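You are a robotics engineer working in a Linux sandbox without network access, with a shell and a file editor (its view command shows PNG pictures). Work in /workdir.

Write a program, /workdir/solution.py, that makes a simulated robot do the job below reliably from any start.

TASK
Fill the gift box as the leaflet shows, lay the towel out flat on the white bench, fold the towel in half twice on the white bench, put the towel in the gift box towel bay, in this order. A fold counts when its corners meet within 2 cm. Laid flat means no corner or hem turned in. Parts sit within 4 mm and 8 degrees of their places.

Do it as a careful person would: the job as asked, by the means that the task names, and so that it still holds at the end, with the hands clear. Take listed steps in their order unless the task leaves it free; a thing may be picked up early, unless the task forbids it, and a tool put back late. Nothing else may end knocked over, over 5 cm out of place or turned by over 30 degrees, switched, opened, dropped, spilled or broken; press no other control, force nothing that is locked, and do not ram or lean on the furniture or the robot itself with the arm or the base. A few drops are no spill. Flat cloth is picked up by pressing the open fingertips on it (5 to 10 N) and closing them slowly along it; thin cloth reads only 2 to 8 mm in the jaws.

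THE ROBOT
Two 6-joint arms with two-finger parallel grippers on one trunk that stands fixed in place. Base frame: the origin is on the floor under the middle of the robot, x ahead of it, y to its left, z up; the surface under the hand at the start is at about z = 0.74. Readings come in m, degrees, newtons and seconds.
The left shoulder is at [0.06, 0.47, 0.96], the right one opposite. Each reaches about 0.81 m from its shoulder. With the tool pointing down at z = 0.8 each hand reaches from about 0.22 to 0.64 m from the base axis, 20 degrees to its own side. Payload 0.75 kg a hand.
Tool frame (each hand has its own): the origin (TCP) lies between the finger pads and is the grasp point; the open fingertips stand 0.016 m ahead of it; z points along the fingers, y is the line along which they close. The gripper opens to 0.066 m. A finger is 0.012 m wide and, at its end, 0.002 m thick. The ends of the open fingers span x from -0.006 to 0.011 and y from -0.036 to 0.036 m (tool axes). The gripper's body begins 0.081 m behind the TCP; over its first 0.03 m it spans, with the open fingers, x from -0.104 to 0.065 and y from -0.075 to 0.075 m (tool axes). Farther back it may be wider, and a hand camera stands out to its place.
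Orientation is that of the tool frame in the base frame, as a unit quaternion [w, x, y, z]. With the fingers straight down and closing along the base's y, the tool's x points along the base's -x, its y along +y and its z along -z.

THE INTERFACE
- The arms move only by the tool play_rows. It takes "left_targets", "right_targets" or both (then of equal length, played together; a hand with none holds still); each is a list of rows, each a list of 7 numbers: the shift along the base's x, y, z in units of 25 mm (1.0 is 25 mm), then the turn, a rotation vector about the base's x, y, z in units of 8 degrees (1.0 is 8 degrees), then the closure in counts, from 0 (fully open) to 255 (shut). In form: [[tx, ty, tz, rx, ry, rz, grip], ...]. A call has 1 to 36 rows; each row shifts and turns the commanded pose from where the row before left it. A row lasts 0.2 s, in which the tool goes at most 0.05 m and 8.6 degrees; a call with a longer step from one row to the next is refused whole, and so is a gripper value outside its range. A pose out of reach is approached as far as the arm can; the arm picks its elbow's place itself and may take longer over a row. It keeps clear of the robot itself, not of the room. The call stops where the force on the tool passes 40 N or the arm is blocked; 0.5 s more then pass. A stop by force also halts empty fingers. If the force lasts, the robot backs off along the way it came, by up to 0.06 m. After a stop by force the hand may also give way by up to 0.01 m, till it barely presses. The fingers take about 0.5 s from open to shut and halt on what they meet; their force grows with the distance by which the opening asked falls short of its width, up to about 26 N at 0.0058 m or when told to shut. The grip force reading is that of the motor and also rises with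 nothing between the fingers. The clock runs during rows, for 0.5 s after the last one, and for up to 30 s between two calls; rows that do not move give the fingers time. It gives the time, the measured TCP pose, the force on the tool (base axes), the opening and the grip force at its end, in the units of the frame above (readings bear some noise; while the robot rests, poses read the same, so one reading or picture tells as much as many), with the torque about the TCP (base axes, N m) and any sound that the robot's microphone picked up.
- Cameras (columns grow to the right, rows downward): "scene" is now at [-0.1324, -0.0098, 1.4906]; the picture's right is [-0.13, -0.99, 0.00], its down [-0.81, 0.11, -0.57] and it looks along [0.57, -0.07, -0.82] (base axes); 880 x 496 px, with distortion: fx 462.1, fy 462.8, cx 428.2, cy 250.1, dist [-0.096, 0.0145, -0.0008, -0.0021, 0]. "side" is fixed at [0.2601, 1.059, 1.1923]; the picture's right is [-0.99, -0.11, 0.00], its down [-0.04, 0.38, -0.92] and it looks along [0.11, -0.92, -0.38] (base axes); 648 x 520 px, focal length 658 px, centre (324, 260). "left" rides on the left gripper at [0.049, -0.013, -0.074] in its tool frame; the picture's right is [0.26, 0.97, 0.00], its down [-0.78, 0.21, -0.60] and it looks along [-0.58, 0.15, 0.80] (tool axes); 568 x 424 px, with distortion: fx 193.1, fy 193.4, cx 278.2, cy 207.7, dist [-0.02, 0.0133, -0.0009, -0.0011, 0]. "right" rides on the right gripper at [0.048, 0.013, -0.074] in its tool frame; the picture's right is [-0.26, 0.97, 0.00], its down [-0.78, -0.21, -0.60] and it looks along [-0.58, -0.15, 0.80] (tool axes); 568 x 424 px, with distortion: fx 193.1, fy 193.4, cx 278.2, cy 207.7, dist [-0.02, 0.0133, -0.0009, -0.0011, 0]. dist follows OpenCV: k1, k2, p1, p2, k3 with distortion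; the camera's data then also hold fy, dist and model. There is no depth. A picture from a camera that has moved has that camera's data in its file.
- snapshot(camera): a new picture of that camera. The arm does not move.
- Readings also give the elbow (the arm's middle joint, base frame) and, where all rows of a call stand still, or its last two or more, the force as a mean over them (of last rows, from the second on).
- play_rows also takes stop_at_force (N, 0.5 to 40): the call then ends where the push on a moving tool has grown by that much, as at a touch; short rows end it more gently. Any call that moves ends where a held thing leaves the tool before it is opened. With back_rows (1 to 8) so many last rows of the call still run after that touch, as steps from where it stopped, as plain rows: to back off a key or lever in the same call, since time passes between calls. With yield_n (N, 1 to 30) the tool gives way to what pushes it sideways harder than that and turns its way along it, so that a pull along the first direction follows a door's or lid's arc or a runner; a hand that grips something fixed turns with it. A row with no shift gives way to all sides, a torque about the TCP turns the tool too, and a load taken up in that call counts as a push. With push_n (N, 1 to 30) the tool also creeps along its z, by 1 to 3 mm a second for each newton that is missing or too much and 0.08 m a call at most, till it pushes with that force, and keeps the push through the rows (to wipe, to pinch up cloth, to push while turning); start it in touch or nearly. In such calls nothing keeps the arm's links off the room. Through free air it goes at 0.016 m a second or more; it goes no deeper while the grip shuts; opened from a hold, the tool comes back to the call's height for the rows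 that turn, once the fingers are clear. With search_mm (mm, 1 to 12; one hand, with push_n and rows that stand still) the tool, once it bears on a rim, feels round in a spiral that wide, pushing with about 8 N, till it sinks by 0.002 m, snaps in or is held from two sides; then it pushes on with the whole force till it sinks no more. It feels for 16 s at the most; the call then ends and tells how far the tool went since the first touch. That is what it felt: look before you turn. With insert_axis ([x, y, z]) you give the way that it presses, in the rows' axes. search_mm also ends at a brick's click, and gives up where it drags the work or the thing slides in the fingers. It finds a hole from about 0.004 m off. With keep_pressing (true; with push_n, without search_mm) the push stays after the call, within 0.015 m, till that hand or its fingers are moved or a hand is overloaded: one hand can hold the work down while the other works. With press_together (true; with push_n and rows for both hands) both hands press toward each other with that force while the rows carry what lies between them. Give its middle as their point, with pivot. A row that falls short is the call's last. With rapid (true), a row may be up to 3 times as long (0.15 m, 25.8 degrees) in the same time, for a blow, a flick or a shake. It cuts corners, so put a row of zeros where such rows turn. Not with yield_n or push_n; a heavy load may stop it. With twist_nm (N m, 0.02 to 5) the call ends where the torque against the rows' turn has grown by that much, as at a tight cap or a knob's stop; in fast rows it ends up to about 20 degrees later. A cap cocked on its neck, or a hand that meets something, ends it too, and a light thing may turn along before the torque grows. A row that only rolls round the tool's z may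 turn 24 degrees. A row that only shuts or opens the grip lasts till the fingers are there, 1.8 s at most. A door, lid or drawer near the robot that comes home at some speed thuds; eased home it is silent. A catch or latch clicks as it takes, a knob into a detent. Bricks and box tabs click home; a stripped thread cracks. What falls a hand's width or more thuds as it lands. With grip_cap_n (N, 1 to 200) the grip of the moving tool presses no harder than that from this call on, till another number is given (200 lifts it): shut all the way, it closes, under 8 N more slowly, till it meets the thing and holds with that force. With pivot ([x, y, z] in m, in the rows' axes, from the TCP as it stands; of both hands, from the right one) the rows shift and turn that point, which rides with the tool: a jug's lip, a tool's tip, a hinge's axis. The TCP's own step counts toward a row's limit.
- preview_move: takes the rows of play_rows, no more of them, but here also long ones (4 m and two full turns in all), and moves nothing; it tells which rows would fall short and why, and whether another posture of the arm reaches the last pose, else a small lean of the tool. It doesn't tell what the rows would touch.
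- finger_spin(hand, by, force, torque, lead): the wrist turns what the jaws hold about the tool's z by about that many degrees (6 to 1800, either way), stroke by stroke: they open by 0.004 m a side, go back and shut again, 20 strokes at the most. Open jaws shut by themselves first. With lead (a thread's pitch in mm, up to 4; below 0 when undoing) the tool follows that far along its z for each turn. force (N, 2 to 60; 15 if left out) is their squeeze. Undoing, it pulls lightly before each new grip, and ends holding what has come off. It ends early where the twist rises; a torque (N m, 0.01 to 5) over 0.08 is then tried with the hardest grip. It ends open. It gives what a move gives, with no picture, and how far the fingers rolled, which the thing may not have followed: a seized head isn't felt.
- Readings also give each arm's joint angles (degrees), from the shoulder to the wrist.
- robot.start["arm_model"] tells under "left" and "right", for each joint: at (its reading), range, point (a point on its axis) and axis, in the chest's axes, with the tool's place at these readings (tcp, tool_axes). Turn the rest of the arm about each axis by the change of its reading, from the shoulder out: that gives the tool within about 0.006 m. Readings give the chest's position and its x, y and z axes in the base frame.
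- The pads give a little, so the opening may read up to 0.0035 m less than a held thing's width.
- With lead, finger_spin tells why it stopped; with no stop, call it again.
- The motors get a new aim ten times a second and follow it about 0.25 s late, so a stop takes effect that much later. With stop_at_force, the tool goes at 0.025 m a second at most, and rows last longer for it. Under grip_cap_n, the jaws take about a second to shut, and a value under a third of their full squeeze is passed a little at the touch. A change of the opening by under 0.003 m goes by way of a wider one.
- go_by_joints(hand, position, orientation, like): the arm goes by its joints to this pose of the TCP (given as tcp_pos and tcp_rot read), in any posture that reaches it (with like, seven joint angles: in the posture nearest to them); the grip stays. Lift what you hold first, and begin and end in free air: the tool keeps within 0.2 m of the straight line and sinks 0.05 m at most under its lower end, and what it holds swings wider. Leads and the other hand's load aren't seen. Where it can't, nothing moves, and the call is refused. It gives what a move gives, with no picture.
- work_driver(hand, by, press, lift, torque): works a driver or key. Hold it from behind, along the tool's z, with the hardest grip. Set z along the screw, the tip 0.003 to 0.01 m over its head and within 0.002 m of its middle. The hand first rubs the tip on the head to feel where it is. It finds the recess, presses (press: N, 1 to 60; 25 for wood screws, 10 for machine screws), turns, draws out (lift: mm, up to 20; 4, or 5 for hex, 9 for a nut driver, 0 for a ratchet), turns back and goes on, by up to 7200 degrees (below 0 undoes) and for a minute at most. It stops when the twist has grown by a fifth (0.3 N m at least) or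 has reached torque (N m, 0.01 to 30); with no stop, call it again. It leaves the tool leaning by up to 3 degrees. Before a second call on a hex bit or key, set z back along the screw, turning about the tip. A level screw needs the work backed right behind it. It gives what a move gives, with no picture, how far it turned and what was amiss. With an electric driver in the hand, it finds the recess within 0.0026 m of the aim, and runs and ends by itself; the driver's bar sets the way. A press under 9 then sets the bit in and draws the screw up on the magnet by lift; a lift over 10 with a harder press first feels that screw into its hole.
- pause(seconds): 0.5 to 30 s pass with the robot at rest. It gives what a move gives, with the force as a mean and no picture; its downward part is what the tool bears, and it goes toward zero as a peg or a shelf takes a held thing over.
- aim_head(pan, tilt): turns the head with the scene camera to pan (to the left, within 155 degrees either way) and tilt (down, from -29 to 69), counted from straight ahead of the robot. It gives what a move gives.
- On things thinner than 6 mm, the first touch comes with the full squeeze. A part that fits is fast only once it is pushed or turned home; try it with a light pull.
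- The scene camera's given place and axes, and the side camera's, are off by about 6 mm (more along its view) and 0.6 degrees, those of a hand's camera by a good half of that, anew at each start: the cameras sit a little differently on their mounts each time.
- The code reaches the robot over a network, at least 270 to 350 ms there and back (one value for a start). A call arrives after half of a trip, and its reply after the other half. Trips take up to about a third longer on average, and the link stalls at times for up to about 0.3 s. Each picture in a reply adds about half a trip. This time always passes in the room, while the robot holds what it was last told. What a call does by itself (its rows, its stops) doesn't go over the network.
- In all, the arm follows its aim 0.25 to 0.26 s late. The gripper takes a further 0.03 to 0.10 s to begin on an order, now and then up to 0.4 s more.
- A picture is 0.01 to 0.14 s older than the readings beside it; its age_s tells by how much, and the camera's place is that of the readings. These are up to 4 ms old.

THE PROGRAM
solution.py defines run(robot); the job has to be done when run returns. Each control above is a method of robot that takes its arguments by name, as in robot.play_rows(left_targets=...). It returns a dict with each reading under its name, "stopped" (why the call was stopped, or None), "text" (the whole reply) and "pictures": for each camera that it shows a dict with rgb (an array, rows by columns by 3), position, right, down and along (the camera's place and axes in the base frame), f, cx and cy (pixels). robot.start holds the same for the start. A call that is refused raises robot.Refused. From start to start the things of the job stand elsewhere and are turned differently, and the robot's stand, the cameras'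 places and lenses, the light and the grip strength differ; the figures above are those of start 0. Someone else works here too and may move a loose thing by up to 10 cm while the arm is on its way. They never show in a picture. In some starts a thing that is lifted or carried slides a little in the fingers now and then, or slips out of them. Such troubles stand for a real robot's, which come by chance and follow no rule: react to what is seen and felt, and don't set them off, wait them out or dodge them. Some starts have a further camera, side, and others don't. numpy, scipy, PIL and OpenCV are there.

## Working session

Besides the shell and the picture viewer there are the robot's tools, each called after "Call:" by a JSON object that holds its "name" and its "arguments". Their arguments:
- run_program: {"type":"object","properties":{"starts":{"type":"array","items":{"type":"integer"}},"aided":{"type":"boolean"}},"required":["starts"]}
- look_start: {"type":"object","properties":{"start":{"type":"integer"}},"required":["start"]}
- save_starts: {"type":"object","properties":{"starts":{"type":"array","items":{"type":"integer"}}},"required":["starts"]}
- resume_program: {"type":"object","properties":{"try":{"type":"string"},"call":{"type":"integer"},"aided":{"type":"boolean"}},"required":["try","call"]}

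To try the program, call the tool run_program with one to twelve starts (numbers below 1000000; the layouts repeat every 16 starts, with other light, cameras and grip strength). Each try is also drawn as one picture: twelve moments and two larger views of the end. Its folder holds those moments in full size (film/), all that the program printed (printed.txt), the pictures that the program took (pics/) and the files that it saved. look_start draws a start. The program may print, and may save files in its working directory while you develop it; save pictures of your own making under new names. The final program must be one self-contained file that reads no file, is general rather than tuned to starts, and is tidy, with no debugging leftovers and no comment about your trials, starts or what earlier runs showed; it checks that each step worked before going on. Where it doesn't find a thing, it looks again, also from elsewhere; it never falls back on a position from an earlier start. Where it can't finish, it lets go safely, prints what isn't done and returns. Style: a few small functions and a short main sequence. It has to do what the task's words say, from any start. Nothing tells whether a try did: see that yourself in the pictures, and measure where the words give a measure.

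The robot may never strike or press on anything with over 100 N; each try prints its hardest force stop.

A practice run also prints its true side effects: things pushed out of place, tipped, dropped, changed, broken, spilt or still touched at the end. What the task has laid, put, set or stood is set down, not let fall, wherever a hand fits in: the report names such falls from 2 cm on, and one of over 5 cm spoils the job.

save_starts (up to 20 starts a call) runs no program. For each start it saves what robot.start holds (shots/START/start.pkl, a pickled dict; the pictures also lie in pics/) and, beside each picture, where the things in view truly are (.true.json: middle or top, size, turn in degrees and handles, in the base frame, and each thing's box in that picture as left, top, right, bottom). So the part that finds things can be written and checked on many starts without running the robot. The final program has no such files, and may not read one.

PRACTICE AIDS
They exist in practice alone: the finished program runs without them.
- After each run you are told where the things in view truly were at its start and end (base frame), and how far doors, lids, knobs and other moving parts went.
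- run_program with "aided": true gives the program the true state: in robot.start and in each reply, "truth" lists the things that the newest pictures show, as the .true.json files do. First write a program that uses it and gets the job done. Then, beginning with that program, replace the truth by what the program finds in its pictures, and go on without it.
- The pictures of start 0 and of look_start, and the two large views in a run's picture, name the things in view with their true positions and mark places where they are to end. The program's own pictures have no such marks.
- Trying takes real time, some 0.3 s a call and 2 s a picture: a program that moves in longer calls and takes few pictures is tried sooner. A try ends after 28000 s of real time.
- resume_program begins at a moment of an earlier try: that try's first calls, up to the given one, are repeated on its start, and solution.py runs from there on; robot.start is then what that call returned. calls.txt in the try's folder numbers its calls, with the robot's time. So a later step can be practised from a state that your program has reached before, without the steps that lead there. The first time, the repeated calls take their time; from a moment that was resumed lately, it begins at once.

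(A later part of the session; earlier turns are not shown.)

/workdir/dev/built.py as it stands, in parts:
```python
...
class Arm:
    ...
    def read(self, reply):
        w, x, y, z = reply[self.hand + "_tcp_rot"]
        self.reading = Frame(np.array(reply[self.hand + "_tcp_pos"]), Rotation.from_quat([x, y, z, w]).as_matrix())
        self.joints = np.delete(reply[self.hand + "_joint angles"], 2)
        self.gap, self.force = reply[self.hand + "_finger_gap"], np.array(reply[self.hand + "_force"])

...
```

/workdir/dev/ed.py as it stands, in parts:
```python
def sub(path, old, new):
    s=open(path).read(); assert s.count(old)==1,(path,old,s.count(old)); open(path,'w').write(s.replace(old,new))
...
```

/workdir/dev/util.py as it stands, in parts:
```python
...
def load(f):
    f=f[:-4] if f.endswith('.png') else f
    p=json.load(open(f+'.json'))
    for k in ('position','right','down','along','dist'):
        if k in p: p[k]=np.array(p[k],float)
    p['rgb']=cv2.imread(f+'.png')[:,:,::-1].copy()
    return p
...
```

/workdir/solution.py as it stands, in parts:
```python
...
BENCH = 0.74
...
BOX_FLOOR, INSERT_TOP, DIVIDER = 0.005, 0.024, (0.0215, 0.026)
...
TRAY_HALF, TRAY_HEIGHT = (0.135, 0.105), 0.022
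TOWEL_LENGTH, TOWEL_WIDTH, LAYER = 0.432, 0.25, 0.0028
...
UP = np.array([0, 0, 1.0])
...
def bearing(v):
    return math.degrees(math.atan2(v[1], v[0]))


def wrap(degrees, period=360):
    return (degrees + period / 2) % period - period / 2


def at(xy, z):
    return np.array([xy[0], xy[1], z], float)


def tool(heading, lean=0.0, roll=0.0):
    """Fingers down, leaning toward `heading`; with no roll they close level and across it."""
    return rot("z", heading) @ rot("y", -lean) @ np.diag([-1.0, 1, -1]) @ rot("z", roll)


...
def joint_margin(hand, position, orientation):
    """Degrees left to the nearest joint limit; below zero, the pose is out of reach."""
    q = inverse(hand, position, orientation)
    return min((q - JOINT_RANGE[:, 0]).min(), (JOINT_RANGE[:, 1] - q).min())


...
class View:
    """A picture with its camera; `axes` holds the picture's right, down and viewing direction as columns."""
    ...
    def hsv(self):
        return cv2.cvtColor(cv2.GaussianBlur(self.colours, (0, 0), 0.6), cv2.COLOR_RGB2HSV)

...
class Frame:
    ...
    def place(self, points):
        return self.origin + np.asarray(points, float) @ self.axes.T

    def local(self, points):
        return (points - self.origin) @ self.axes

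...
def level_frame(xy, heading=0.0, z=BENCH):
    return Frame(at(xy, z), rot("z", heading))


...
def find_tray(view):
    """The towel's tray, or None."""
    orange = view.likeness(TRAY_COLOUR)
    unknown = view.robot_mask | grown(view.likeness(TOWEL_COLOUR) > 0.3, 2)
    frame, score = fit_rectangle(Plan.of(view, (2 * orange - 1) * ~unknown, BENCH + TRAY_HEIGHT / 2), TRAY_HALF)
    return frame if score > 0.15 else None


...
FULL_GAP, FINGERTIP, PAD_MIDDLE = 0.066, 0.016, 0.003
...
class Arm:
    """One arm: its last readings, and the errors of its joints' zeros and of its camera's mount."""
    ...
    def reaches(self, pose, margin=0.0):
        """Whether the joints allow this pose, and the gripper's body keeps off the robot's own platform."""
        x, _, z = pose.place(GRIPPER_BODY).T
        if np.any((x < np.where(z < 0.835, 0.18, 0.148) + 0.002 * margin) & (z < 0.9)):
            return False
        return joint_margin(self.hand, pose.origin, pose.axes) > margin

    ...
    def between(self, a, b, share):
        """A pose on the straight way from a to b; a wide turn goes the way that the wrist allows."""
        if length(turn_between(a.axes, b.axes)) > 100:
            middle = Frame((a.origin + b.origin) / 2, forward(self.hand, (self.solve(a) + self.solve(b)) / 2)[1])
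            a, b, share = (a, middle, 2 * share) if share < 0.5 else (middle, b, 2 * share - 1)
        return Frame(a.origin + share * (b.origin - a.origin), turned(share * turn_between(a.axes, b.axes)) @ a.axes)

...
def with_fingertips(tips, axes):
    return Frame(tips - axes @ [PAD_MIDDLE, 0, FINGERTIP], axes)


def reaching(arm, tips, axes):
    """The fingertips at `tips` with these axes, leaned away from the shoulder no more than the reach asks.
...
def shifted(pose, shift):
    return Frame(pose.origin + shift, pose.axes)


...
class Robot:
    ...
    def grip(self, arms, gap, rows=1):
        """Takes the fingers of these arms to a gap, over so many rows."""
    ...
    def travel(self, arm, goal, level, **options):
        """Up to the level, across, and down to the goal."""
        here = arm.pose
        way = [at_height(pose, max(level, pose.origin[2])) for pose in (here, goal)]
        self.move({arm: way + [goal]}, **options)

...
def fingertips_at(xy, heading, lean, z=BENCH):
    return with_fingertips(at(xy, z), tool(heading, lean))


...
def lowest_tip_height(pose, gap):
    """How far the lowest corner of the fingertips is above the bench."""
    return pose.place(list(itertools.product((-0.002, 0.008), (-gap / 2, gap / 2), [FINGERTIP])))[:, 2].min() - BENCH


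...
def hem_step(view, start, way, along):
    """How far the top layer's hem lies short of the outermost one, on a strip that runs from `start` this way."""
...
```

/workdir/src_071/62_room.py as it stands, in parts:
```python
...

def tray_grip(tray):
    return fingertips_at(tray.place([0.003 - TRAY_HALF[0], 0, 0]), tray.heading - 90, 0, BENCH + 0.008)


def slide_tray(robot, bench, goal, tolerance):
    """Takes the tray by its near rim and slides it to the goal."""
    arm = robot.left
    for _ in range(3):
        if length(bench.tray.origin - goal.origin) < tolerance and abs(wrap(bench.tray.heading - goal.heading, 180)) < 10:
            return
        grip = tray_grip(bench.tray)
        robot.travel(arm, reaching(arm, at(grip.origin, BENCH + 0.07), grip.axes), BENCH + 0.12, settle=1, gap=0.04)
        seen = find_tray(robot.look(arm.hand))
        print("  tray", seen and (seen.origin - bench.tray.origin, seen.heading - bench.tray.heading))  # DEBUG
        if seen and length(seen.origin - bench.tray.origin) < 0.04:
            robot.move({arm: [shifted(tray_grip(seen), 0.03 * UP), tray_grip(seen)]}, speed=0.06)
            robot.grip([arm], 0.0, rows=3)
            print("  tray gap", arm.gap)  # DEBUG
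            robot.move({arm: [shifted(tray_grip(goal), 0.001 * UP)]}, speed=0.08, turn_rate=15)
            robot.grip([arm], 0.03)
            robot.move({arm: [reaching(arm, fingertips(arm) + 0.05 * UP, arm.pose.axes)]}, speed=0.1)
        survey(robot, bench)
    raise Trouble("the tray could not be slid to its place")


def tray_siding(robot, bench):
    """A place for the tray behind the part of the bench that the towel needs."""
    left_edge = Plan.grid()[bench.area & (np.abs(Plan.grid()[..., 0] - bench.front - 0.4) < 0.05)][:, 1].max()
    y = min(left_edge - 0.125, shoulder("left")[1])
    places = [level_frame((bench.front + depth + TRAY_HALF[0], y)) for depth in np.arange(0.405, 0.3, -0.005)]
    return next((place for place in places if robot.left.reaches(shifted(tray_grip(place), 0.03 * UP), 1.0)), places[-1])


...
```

```bash
cd /workdir && cp solution.py dev/solution_072.py && PYTHONPATH=dev python3 - <<'E'
from ed import *
p='src/62_room.py'
sub(p,'''def tray_grip(tray):
    return fingertips_at(tray.place([0.003 - TRAY_HALF[0], 0, 0]), tray.heading - 90, 0, BENCH + 0.008)
''','''def tray_grip(tray, height=0.008):
    """The fingertips' place over the tray's near rim, and the tool's axes for closing across it."""
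    return tray.place([0.003 - TRAY_HALF[0], 0, height]), tool(tray.heading - 90)
''')
sub(p,'''        grip = tray_grip(bench.tray)
        robot.travel(arm, reaching(arm, at(grip.origin, BENCH + 0.07), grip.axes), BENCH + 0.12, settle=1, gap=0.04)
''','''        robot.travel(arm, reaching(arm, *tray_grip(bench.tray, 0.07)), BENCH + 0.12, settle=1, gap=0.04)
''')
sub(p,'[shifted(tray_grip(seen), 0.03 * UP), tray_grip(seen)]','[reaching(arm, *tray_grip(seen, height)) for height in (0.038, 0.008)]')
sub(p,'[shifted(tray_grip(goal), 0.001 * UP)]','[reaching(arm, *tray_grip(goal, 0.009))]')
sub(p,'robot.left.reaches(shifted(tray_grip(place), 0.03 * UP), 1.0)','robot.left.reaches(with_fingertips(*tray_grip(place)), 2.5)')
E
cd dev; cat > t43.py <<'E'
from lib import *
arm=Arm.__new__(Arm); arm.hand='left'; arm.offsets=np.zeros(6); arm.aim=None
class R: left=arm
def V(f):
    v=load(f); return v if isinstance(v,View) else View(v)
for r in (62,54,59,61,63,49):
    ls=sorted(glob.glob(f'/workdir/runs/072_start{r}/pics/*left.png'))
    t=find_tray(V(ls[-1])); ps=[reaching(arm,*tray_grip(t,h)) for h in (0.07,0.038,0.008)]
    home=reaching(arm,*tray_grip(level_frame((0.45,0.45),15),0.009))
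    way=[arm.between(a,b,s) for a,b in zip(ps,ps[1:]+[home]) for s in np.linspace(0,1,15)]
    print(r,t.origin,[round(math.degrees(math.acos(-p.axes[2,2]))) for p in ps],round(min(joint_margin('left',p.origin,p.axes) for p in way),1), ps[-1].place([PAD_MIDDLE,0,FINGERTIP]), round(1000*lowest_tip_height(ps[-1],0.04)))
# bay step
from scipy.spatial.transform import Rotation
for r,box in ((59,(0.468,-0.52,176)),(61,(0.488,-0.386,-161)),(62,(0.532,-0.286,-18)),(63,(0.529,-0.253,-174)),(49,(0.438,-0.373,-90)),(54,(0.5,-0.322,106))):
    rs=sorted(glob.glob(f'/workdir/runs/072_start{r}/pics/*right.png')); v=V(rs[-1])
    C=np.array([[-0.26,0.97,0],[-0.78,-0.21,-0.6],[-0.58,-0.15,0.8]]).T; ax=v.axes@C.T; o=v.eye-ax@[0.048,0.013,-0.074]
    tips=o+ax@[PAD_MIDDLE,0,FINGERTIP]; B=level_frame(box[:2],box[2]); way=B.axes[:,1]*np.sign(B.local(tips)[1])
    gs=90*np.sign(wrap(bearing(-ax[:,0])-bearing(-way))); al=-tool(bearing(-way)+gs)[:,0]
    print(r,rs[-1][-13:],round(1000*hem_step(v,at(tips-0.04*way,BENCH+BOX_FLOOR+6*LAYER),way,al)))
E
python3 t43.py; cd ..; python3 - <<'E'
import cv2,glob,numpy as np,re
rows=[]
for r in (59,61,62,63,49,54):
    fs=sorted(glob.glob(f'runs/072_start{r}/pics/*.png')); cams=[f.split('_')[-1][:-4] for f in fs]
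    last=max(i for i,c in enumerate(cams) if c=='right')
    # scene before stow: last scene before the two right views of the stow
    s3=max(i for i in range(last) if cams[i]=='scene')
    sc=[i for i in range(s3) if cams[i]=='scene']
    # flat view: last scene followed by left+right and preceded by no left+right fold views
    cand=[i for i in sc if cams[i+1:i+3]==['left','right']]
    flat=max(i for i in cand if cams[i+3]=='scene' and cams[i+4:i+8]==['left','right','left','right'])
    def crop(i,w,h,s):
        im=cv2.imread(fs[i]); hsv=cv2.cvtColor(im,cv2.COLOR_BGR2HSV); m=(abs(hsv[...,0].astype(int)-92)<9)&(hsv[...,1]>70); m[:200]=0
        y,x=np.median(np.argwhere(m),0).astype(int); x=max(x,w//2); y=min(y,496-h//2)
        return cv2.resize(np.clip(im[y-h//2:y+h//2,x-w//2:x+w//2]*1.3,0,255).astype(np.uint8),None,fx=s,fy=s,interpolation=cv2.INTER_CUBIC)
    hv=cv2.imread(fs[last-1])[:280,100:420]; hb=cv2.imread(fs[last])[:280,0:320]
    row=np.hstack([crop(flat,280,140,2),crop(s3,160,112,2.5),hv,hb]); cv2.putText(row,str(r),(5,25),0,0.8,(0,0,255),2); rows.append(row)
cv2.imwrite('v/a.png',np.vstack(rows))
E
```

```text
62 [0.801 0.471 0.74 ] [6, 6, 6] 3.0 [0.67  0.457 0.748] 6
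54 [0.806 0.476 0.74 ] [6, 6, 9] 3.7 [0.675 0.467 0.748] 5
59 [0.751 0.371 0.74 ] [0, 0, 0] 8.7 [0.62  0.362 0.748] 8
61 [0.786 0.451 0.74 ] [3, 3, 3] 3.8 [0.656 0.433 0.748] 7
63 [0.786 0.496 0.74 ] [3, 3, 3] 4.5 [0.655 0.482 0.748] 7
49 [0.786 0.416 0.74 ] [3, 3, 3] 3.3 [0.655 0.407 0.748] 7
59 491_right.png 17
61 459_right.png 18
62 510_right.png 15
63 597_right.png 17
49 475_right.png 14
54 555_right.png 11
```

View /workdir/v/a.png

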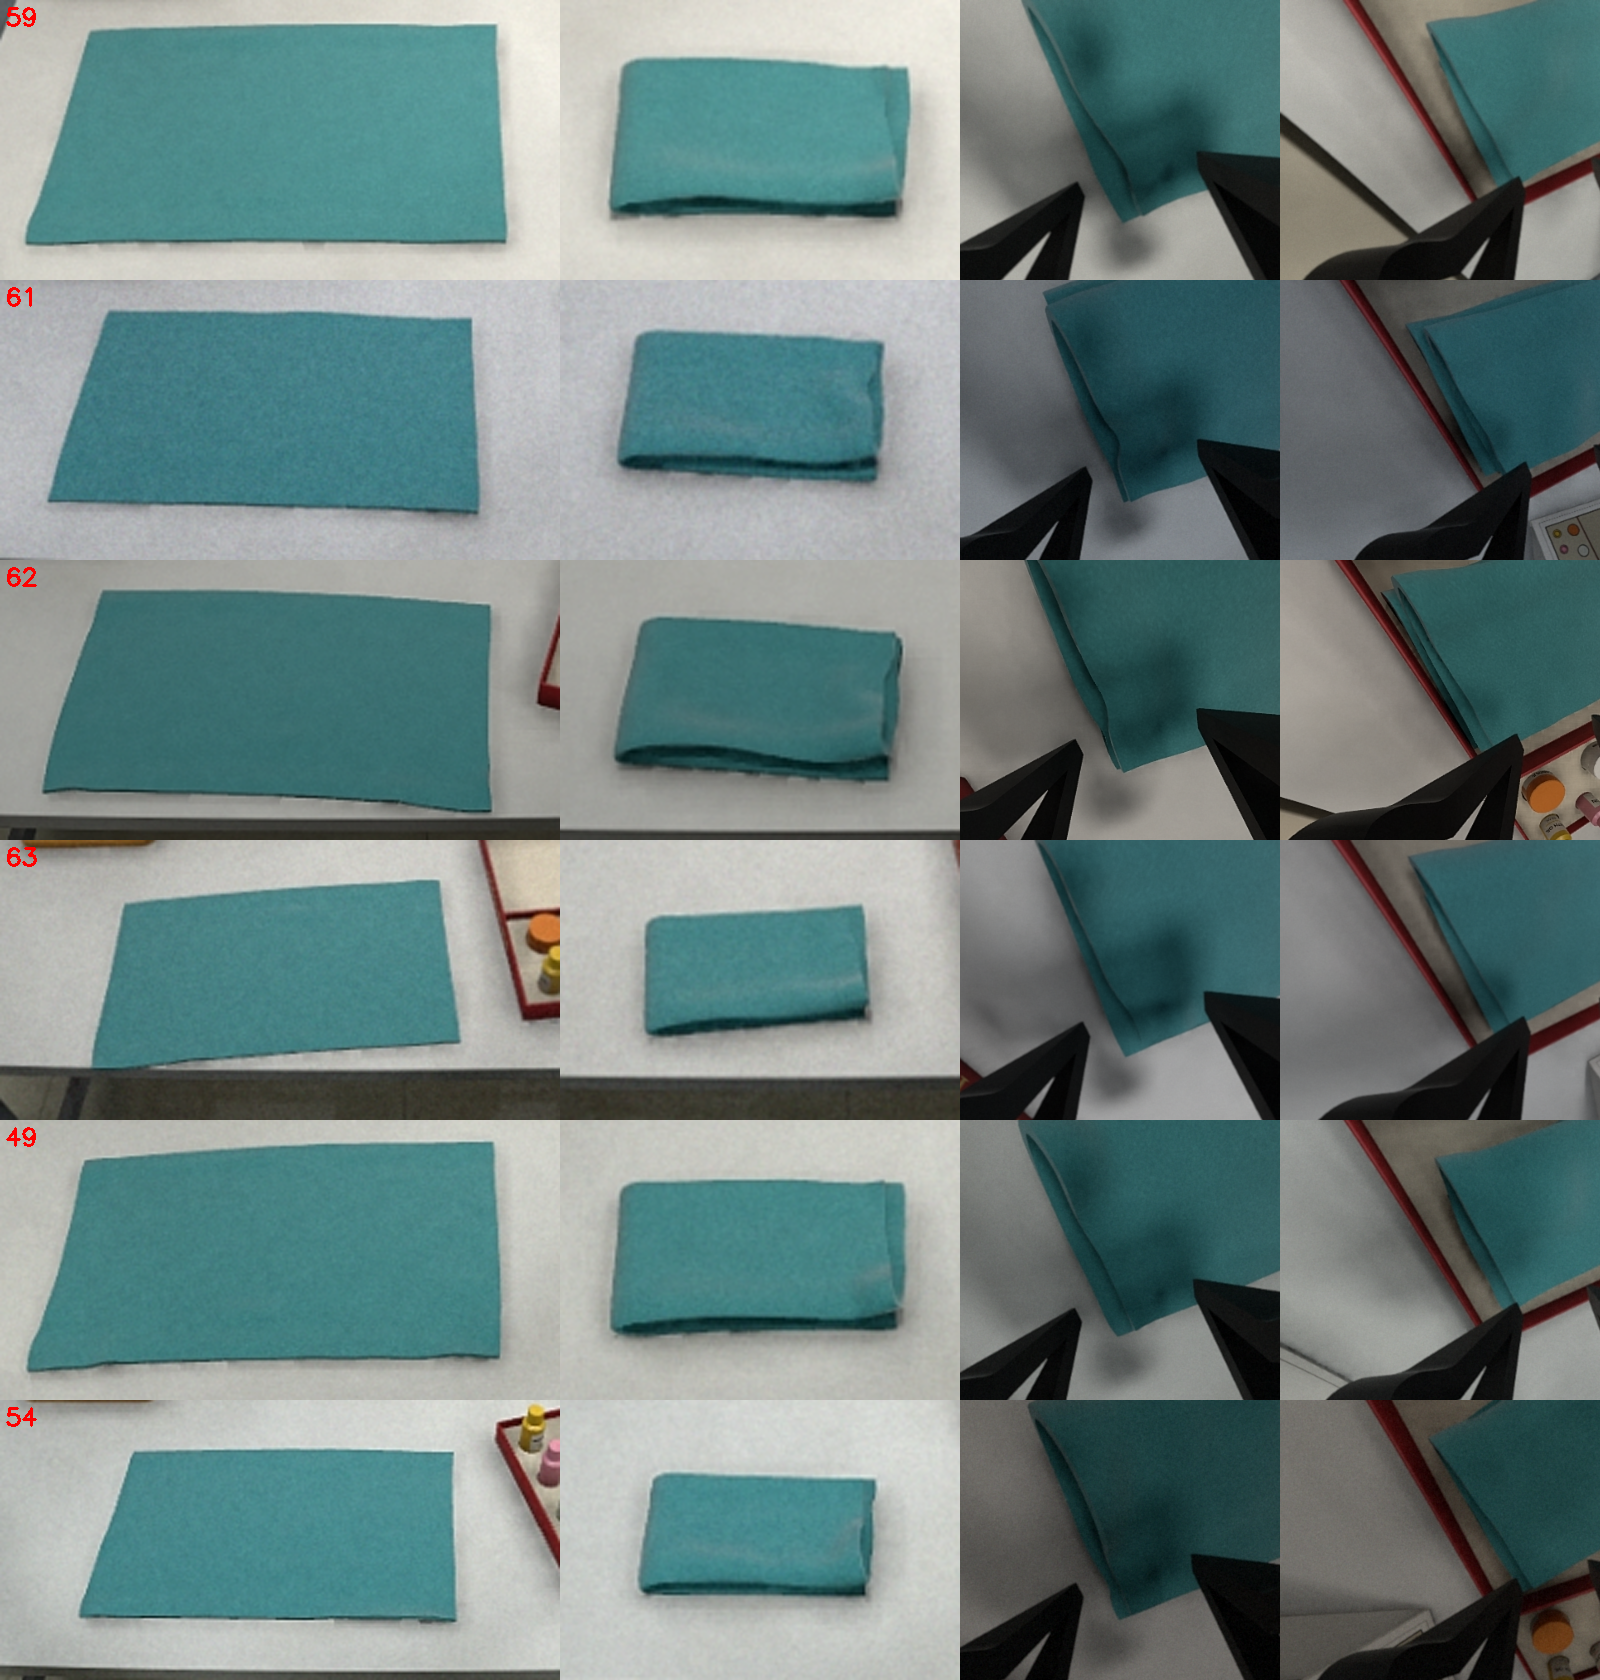

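```bash
cd /workdir && git status 2>/dev/null | head -3; diff <(python3 - <<'E'
import glob
src=''.join(open(f).read() for f in sorted(glob.glob('/workdir/src/*.py')))
print(''.join(l for l in src.splitlines(True) if '# DEBUG' not in l).rstrip())
E
) dev/solution_072.py
```

```text
1746,1748c1746,1747
< def tray_grip(tray, height=0.008):
<     """The fingertips' place over the tray's near rim, and the tool's axes for closing across it."""
<     return tray.place([0.003 - TRAY_HALF[0], 0, height]), tool(tray.heading - 90)
---
> def tray_grip(tray):
>     return fingertips_at(tray.place([0.003 - TRAY_HALF[0], 0, 0]), tray.heading - 90, 0, BENCH + 0.008)
1757c1756,1757
<         robot.travel(arm, reaching(arm, *tray_grip(bench.tray, 0.07)), BENCH + 0.12, settle=1, gap=0.04)
---
>         grip = tray_grip(bench.tray)
>         robot.travel(arm, reaching(arm, at(grip.origin, BENCH + 0.07), grip.axes), BENCH + 0.12, settle=1, gap=0.04)
1760c1760
<             robot.move({arm: [reaching(arm, *tray_grip(seen, height)) for height in (0.038, 0.008)]}, speed=0.06)
---
>             robot.move({arm: [shifted(tray_grip(seen), 0.03 * UP), tray_grip(seen)]}, speed=0.06)
1762c1762
<             robot.move({arm: [reaching(arm, *tray_grip(goal, 0.009))]}, speed=0.08, turn_rate=15)
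---
>             robot.move({arm: [shifted(tray_grip(goal), 0.001 * UP)]}, speed=0.08, turn_rate=15)
1774c1774
<     return next((place for place in places if robot.left.reaches(with_fingertips(*tray_grip(place)), 2.5)), places[-1])
---
>     return next((place for place in places if robot.left.reaches(shifted(tray_grip(place), 0.03 * UP), 1.0)), places[-1])
```

```bash
cd /workdir; ls; ls src; cat src/90_main.py; cat build.py
```

```text
__pycache__
build.py
dev
pics
runs
shots
solution.py
src
src_040
src_041
src_043
src_044
src_057
src_062
src_069
src_071
start0
v
00_head.py
05_job.py
10_geometry.py
20_view.py
30_things.py
40_robot.py
45_bench.py
50_parts.py
55_pack.py
60_cloth.py
62_room.py
65_hang.py
70_spread.py
75_fold.py
90_main.py
# ---------------------------------------------------------------- the job

def lower_towel(robot, bench):
    """Puts the towel down with the hand that holds it highest; the other hand lets go and gets out of the way."""
    arm = max(robot.arms.values(), key=lambda arm: (holds_cloth(arm), arm.closure == 255, fingertips(arm)[2]))
    if arm.closure == 255 and fingertips(arm)[2] > BENCH + 0.05:
        robot.grip([robot.other(arm)], FULL_GAP)
        robot.park(robot.other(arm))
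        put_down(robot, bench, arm)


def free_hands(robot, bench):
    """Sets down whatever the hands hold, and opens them."""
    try:
        (set_part_aside if bench.hold else lower_towel)(robot, bench)
    except (Trouble, robot.controls.Refused) as trouble:
        print("While freeing the hands:", trouble)
    if bench.hold:
        bench.lost, bench.hold = bench.hold.arm.pose.origin, None
    for arm in robot.arms.values():
        if arm.closure == 255:
            robot.grip([arm], min(arm.gap + 0.02, FULL_GAP))


def attempt(step, robot, bench, *arguments):
    """Runs a step; if it goes wrong, says why, frees the hands and returns False."""
    try:
        step(robot, bench, *arguments)
        return True
    except (Trouble, ValueError, robot.controls.Refused) as trouble:
        print(f"{step.__name__.replace('_', ' ')}: {trouble}")
        print(_tb.format_exc()[-500:] if not isinstance(trouble, Trouble) else "", robot.controls.n)  # DEBUG
        free_hands(robot, bench)
        return False


def insist(step, robot, bench, *arguments, tries=5):
    """Runs a step till it works, with a new look over the bench after each failure."""
    for _ in range(tries):
        if attempt(step, robot, bench, *arguments):
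            return
        attempt(survey, robot, bench)
    raise Trouble(f"gave up on the step '{step.__name__.replace('_', ' ')}'")


def fill_box(robot, bench):
    """Packs the parts step by step; within a step the far pockets first, as the hand reaches over the near ones."""
    insist(calibrate, robot, bench)
    checkpoint(robot, bench, "cal")  # DEBUG
    for kind in sorted(LEAFLET, key=lambda kind: (kind.step, -length(bench.pocket(kind).origin - shoulder("right")))):
        insist(pack_part, robot, bench, kind)
        checkpoint(robot, bench, f"p{len(bench.packed)}")  # DEBUG


def pack_towel(robot, bench):
    """Takes the towel through its steps and looks after each; one that spoils it has them begun anew.

    Layers that have slid apart in the bay are a reason for that only while enough rounds are left."""
    steps, done, failed = (spread_towel, fold_lengthwise, fold_across, stow_towel), 0, False
    for rounds_left in range(24, 0, -1):
        insist(survey, robot, bench)
        checkpoint(robot, bench, f"done{done}_{robot.controls.n}", done)  # DEBUG
        if done >= steps.index(stow_towel) and towel_in_bay(bench):
            if bench.hem_step < 0.02 or rounds_left < 14:
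                return
            print("The towel's layers have slid apart in the bay.")
            done = 0
        corners = towel_corners(bench.view, done - 1) if 0 < done < len(steps) else None
        done = done if corners else 0
        print("Next:", steps[done].__name__.replace("_", " "))
        if attempt(steps[done], robot, bench, corners):
            done, failed = done + 1, False
        else:
            done, failed = 0 if failed else done, True
    raise Trouble("gave up on the towel")


def return_tray(robot, bench):
    if bench.tray_home:
        slide_tray(robot, bench, bench.tray_home, 0.02)


def run(controls):
    robot, bench = Robot(controls), Bench()
    robot.call("aim_head", **HEAD)
    try:
        fill_box(robot, bench)
        pack_towel(robot, bench)
    except Trouble as trouble:
        left = [f"the {kind.name}" for kind in LEAFLET if kind not in bench.packed] + ["the towel"]
        print(f"Not done ({trouble}). Still to be packed: {', '.join(left)}.")
    try:
        insist(return_tray, robot, bench)
        robot.park()
    except (Trouble, controls.Refused) as trouble:
        print(f"The tray is not back in its place, or the hands are not clear ({trouble}).")
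"""python3 build.py dev/exp.py [checkpoint.pkl ...]  |  python3 build.py final"""
import sys, glob, base64, zlib, pickle, os
import numpy as np
src=''.join(open(f).read() for f in sorted(glob.glob('/workdir/src/*.py')))
def state(path):
    st=pickle.load(open(path,'rb')); print(path,'resume at call',st['n'])
    if 'seen' not in st:
        from scipy.spatial.transform import Rotation
        d=os.path.dirname(path); log=pickle.load(open(d+'/log.pkl','rb'))
        st['time']=[o['time_s'] for n,_,_,o in log if n<=st['n'] and 'time_s' in o][-1]; st['seen']={}
        for h in ('left','right'):
            rel=[]; last=None
            for n,name,a,o in log:
                if 'time_s' in o: last=o
                p=o.get('pictures',{}).get(h)
                if p and last:
                    w,x,y,z=last[h+'_tcp_rot']; R=Rotation.from_quat([x,y,z,w]).as_matrix(); C=np.array([p['right'],p['down'],p['along']]).T
                    rel.append((C.T@(np.array(last[h+'_tcp_pos'])-p['position']),C.T@R))
            st['seen'][h]=(np.median([r[0] for r in rel],0),Rotation.from_matrix([r[1] for r in rel]).mean().as_matrix())
    return st
if sys.argv[1]=='final':
    src=''.join(l for l in src.splitlines(True) if '# DEBUG' not in l).rstrip()+'\n'
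else:
    st=base64.b64encode(zlib.compress(pickle.dumps([state(p) for p in sys.argv[2:]]))).decode() if len(sys.argv)>2 else ''
    src+=f'STATE={st!r}\nQUIET=False\n'+open('/workdir/dev/harness.py').read()+open(sys.argv[1]).read()
compile(src,'solution.py','exec'); open('/workdir/solution.py','w').write(src)
```

```bash
cd /workdir; cat src/75_fold.py; ls runs | tail -8; ls runs/072_start61; diff <(sed 's/ *# DEBUG.*//' dev/solution_072.py) <(cat src/*.py | grep -v '# DEBUG')
```

```text
# ---------------------------------------------------------------- folding the towel and stowing it

TRAIL = 0.8  # a lifted and drawn towel reaches this share of its length from the fingers
STUB = {1: 0.014, 2: 0.016}  # by layers: a released hem falls so far beyond the fingertips
ASIDE = {1: (-0.001, -0.007, 0), 2: (0.003, -0.003, 0)}  # by layers: allows for the outer layer's longer way round
STACK_INSET = 0.056  # the folded towel is held this far from its corner
BAY_PATH = (  # along the bay, height, and how much of the towel lies
    (-0.095, 0.3, 0), (-0.112, 0.188, 0), (-0.052, 0.163, 0.3), (0.018, 0.1, 0.5), (0.063, 0.045, 0.7), (0.054, 0.018, 1))


def swapped(corner):
    return Frame(corner.origin, corner.axes[:, [1, 0, 2]])


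def lower_hem(robot, arm, way, stretch):
    """How far the lower layer's hem lies beyond the fingertips, judged over a stretch on the camera's side."""
    view, steps = robot.look(arm.hand), np.arange(-0.02, 0.06, 0.0005)
    beside = np.cross(UP, way) * np.sign(np.cross(UP, way) @ arm.pose.axes[:, 0])
    line = at(fingertips(arm), BENCH + LAYER) + np.arange(0.007, stretch, 0.001)[:, None] * beside
    points = line + steps[:, None, None] * way
    return steps[np.argmax(view.sample(towel_evidence(view), view.project(points)).sum(1).cumsum())]


def fold_over(robot, starts, goals, inset, layers, pull):
    """Folds the towel so that the corner at each arm's start comes onto the corner at its goal.

    Their frames have x along the hem and y toward the fold. The towel is first drawn back by `pull`."""
    starts = take_hems(robot, starts, inset, layers)
    way = unit(sum(at(goals[arm].origin - starts[arm].origin, 0) for arm in starts))
    span = np.mean([length(goals[arm].origin - starts[arm].origin) for arm in starts])
    axes = {arm: tool(bearing(way) + 90 * np.sign(wrap(bearing(-arm.pose.axes[:, 0]) - bearing(way)))) for arm in starts}
    leads, top, low = dict.fromkeys(starts, 0.008), span / 2 - 0.018, 0.005 + 2 * layers * LAYER

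    def pose(arm, back, height):
        place = goals[arm].place([inset, 0, 0]) + ASIDE[layers] + (leads[arm] * (height > low) - back) * way
        return reaching(arm, at(place, BENCH + height), axes[arm])

    def go(steps, speed):
        robot.move({arm: [pose(arm, *step) for step in steps] for arm in goals}, speed=speed, settle=1)
        check_hold(starts, layers)

    goals = {arm: shifted(goal, -pull * way) for arm, goal in goals.items()}
    go([(0.9 * span - pull, 0.3 * span), (TRAIL * span, 0.4 * span)], 0.1)
    for tolerance in (0.0048, 0.007, 0.01, 0.013):
        view = robot.look("scene")
        goals = {arm: fit_corner(view, goal, 0.05)[0] for arm, goal in goals.items()}
        if layers == 1:
            goals = {arm: see_corner(robot, arm, goal) for arm, goal in goals.items()}
        print("  goal", [robot.controls.near(goal.origin) for goal in goals.values()])  # DEBUG
        go([(span / 2, top), (top - 0.004, top), (0.036, 0.048 + layers * LAYER), (0.015, low), (0.004, low)], 0.07)
        misses = {arm: lower_hem(robot, arm, way, min(inset - 0.005, 0.04)) - STUB[layers] for arm in starts}
        print("  misses", [round(1000 * m) for m in misses.values()], [fingertips(arm) for arm in starts], robot_truth())  # DEBUG
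        if max(map(abs, misses.values())) < tolerance:
            break
        go([(0.04, 0.05), (span / 2, top), (TRAIL * span, 0.4 * span)], 0.1)
        leads = {arm: leads[arm] + 0.9 * misses[arm] for arm in starts}
    else:
        raise Trouble("the towel's hems do not come to meet")
    let_go(robot, dict.fromkeys(starts, way))
    print([pairs(tw(robot, arm.hand)) for arm in starts][-1])  # DEBUG


def fold_lengthwise(robot, bench, corners):
    """With both hands, lays the near long hem on the far one."""
    far_left, far_right, near_right, near_left = corners
    crease = np.mean([corner.origin[0] for corner in corners])
    fold_over(robot, {robot.left: near_left, robot.right: near_right}, {robot.left: far_left, robot.right: far_right},
              INSET, 1, max(crease - max(bench.front + 0.03, 0.31), 0.01))


def fold_across(robot, bench, corners):
    """With the left hand, lays the strip's left end on its right end."""
    far_left, far_right, _, _ = corners
    fold_over(robot, {robot.left: swapped(far_left)}, {robot.left: swapped(far_right)}, 0.05, 2,
              max(towel_site(bench, -0.1)[1] + 0.08 - far_right.origin[1], 0.015))


def way_into_bay(arm, bench, hem, grip_side):
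    """The direction and the poses of the best way to trail the folded towel into its bay, held `hem` off its middle.

    The layers keep their places best when the tool leans as it did when it took them."""
    obstacles, options = Obstacles(bench.heights(towel=False)), []
    for sign, first, last in itertools.product((1, -1), range(45, -1, -9), range(36, -10, -9)):
        way = sign * bench.box.axes[:, 1]
        upright = tool(bearing(-way) + grip_side)
        poses = [reaching(arm, bench.box.place(BAY_MIDDLE) + along * way + height * UP + share * hem * upright[:, 0],
                          turned((first + share ** 2 * (last - first)) * np.cross(-way, UP)) @ upright)
                 for along, height, share in BAY_PATH]
        room = min(obstacles.room(pose.place(gripper_points(arm.hand, 0.024))) for pose in poses[-2:])
        if room and all(arm.reaches(pose) and arm.bend(pose) > 8 for pose in poses):
            askew = sum(length(poses[k].axes[:, 2] - unit(-UP - slope * way)) for k, slope in ((1, 1.0), (-1, 0.55)))
            options.append((2 * askew + (1.5, 0.5, 0, 0)[room - 1] + abs(arm.solve(poses[-1])[5]) / 400, way, poses))
    if not options:
        raise Trouble("the right hand has no way into the towel bay")
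    print("  ways", [(round(o[0], 2), o[1][:2].round(1).tolist(), o[2][1].axes[:, 2].round(2).tolist(), o[2][-1].axes[:, 2].round(2).tolist()) for o in sorted(options, key=lambda o: o[0])[:2]])  # DEBUG
    return min(options, key=lambda option: option[0])[1:]


def hem_step(view, start, way, along):
    """How far the top layer's hem lies short of the outermost one, on a strip that runs from `start` this way."""
    line = start + np.arange(0, 0.12, 0.001)[:, None] * way
    pixels = view.project(line + np.arange(0.008, 0.028, 0.001)[:, None, None] * along)
    shade, cloth = view.sample(view.shade, pixels), view.sample(towel_evidence(view), pixels)
    drop = np.clip(np.roll(shade, 2, 1) - np.roll(shade, -1, 1), -0.2, 0.2) * (cv2.erode(cloth, disc(3)) > 0.3)
    outermost = np.median(np.argmax(cloth.cumsum(1), 1))
    steps = [step for step in range(45) for slant in range(-3, 4)
             if mean_on_line(drop, outermost - step - slant, outermost - step + slant) > 0.12]
    return 0.001 * max(steps, default=1) - 0.001


def stow_towel(robot, bench, corners):
    """With the right hand, takes the folded towel by its open end and trails it into the bay."""
    arm, inset = robot.right, STACK_INSET
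    far_left, far_right, near_right, _ = (corner.origin for corner in corners)
    corner = corner_frame(far_right, near_right - far_right, far_left - far_right, 4)
    corner = take_hems(robot, {arm: corner}, inset, 4)[arm]
    inward, heading = corner.axes[:, 1], bearing(-arm.pose.axes[:, 0])
    grip_side = 90 * np.sign(wrap(heading - bearing(inward)))
    corner_side = -np.sign(corner.axes[:, 0] @ arm.pose.axes[:, 0])
    print("RES", arm.gap, ((tw(robot, "right") - fingertips(arm)) @ arm.pose.axes * 1000).round().tolist())  # DEBUG
    robot.move({arm: [reaching(arm, fingertips(arm) + ahead * inward + height * UP, tool(bearing(inward) + grip_side))
                      for ahead, height in ((0.02, 0.09), (0.03, 0.29))]}, speed=0.1)
    check_hold([arm], 4)
    way, poses = way_into_bay(arm, bench, corner_side * (TOWEL_WIDTH / 4 + 0.018 - inset), grip_side)
    robot.move({arm: poses[:1]}, speed=0.1, settle=3)
    check_hold([arm], 4)
    print("RES", arm.gap, ((tw(robot) - fingertips(arm)) @ arm.pose.axes * 1000).round().tolist())  # DEBUG
    robot.move({arm: poses[1:]}, speed=0.07, settle=1)
    check_hold([arm], 4)
    print("RES", (bench.box.local(tw(robot, "right")) * 1000).round().tolist(), box_corners(robot, bench))  # DEBUG
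    slip_out(robot, {arm: way})
    view, along = robot.look(arm.hand), corner_side * tool(bearing(-way) + grip_side)[:, 0]
    bench.hem_step = hem_step(view, at(fingertips(arm) - 0.04 * way, BENCH + BOX_FLOOR + 6 * LAYER), way, along)
    print("  hem step", bench.hem_step)  # DEBUG
    print("RES", (bench.box.local(tw(robot, "right")) * 1000).round().tolist(), box_corners(robot, bench))  # DEBUG


def towel_in_bay(bench):
    """Whether the last look over the bench shows the towel, neatly folded, inside the bay's walls."""
    view, (a, b) = bench.view, BOX_HALF
    rim = [(-a, -b), (DIVIDER[1], -b), (DIVIDER[1], b), (-a, b)]
    walls = [bench.box.place([(*end, z) for end in ends for z in (0.02, BOX_HEIGHT)])
             for ends in zip(rim, np.roll(rim, 1, 0))]
    hidden = view.covered_by(*walls, *bench.hulls()) & (view.likeness(TOWEL_COLOUR) < 0.5)
    corners = towel_corners(view, 2, BOX_FLOOR, hidden)
    return bool(corners) and all(np.all(np.abs(bench.box.local(corner.origin) - BAY_MIDDLE)[:2] < (0.103, b + 0.012))
                                 for corner in corners)


071_start40
071_start41
072_start49
072_start54
072_start59
072_start61
072_start62
072_start63
calls.txt
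film
film.png
pics
printed.txt
solution.py
1746,1747c1746,1748
< def tray_grip(tray):
<     return fingertips_at(tray.place([0.003 - TRAY_HALF[0], 0, 0]), tray.heading - 90, 0, BENCH + 0.008)
---
> def tray_grip(tray, height=0.008):
>     """The fingertips' place over the tray's near rim, and the tool's axes for closing across it."""
>     return tray.place([0.003 - TRAY_HALF[0], 0, height]), tool(tray.heading - 90)
1756,1757c1757
<         grip = tray_grip(bench.tray)
<         robot.travel(arm, reaching(arm, at(grip.origin, BENCH + 0.07), grip.axes), BENCH + 0.12, settle=1, gap=0.04)
---
>         robot.travel(arm, reaching(arm, *tray_grip(bench.tray, 0.07)), BENCH + 0.12, settle=1, gap=0.04)
1760c1760
<             robot.move({arm: [shifted(tray_grip(seen), 0.03 * UP), tray_grip(seen)]}, speed=0.06)
---
>             robot.move({arm: [reaching(arm, *tray_grip(seen, height)) for height in (0.038, 0.008)]}, speed=0.06)
1762c1762
<             robot.move({arm: [shifted(tray_grip(goal), 0.001 * UP)]}, speed=0.08, turn_rate=15)
---
>             robot.move({arm: [reaching(arm, *tray_grip(goal, 0.009))]}, speed=0.08, turn_rate=15)
1774c1774
<     return next((place for place in places if robot.left.reaches(shifted(tray_grip(place), 0.03 * UP), 1.0)), places[-1])
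---
>     return next((place for place in places if robot.left.reaches(with_fingertips(*tray_grip(place)), 2.5)), places[-1])
```

```bash
cd /workdir; sed -i 's/bench.hem_step < 0.02 or/bench.hem_step < 0.0175 or/' src/90_main.py; python3 build.py final; cp solution.py dev/solution_073.py; python3 -m pyflakes solution.py 2>&1 | head; grep -n "0.0175" solution.py; wc solution.py
```

```text
python3.13: No module named pyflakes
2212:            if bench.hem_step < 0.0175 or rounds_left < 14:
  2244  14200 114032 solution.py
```

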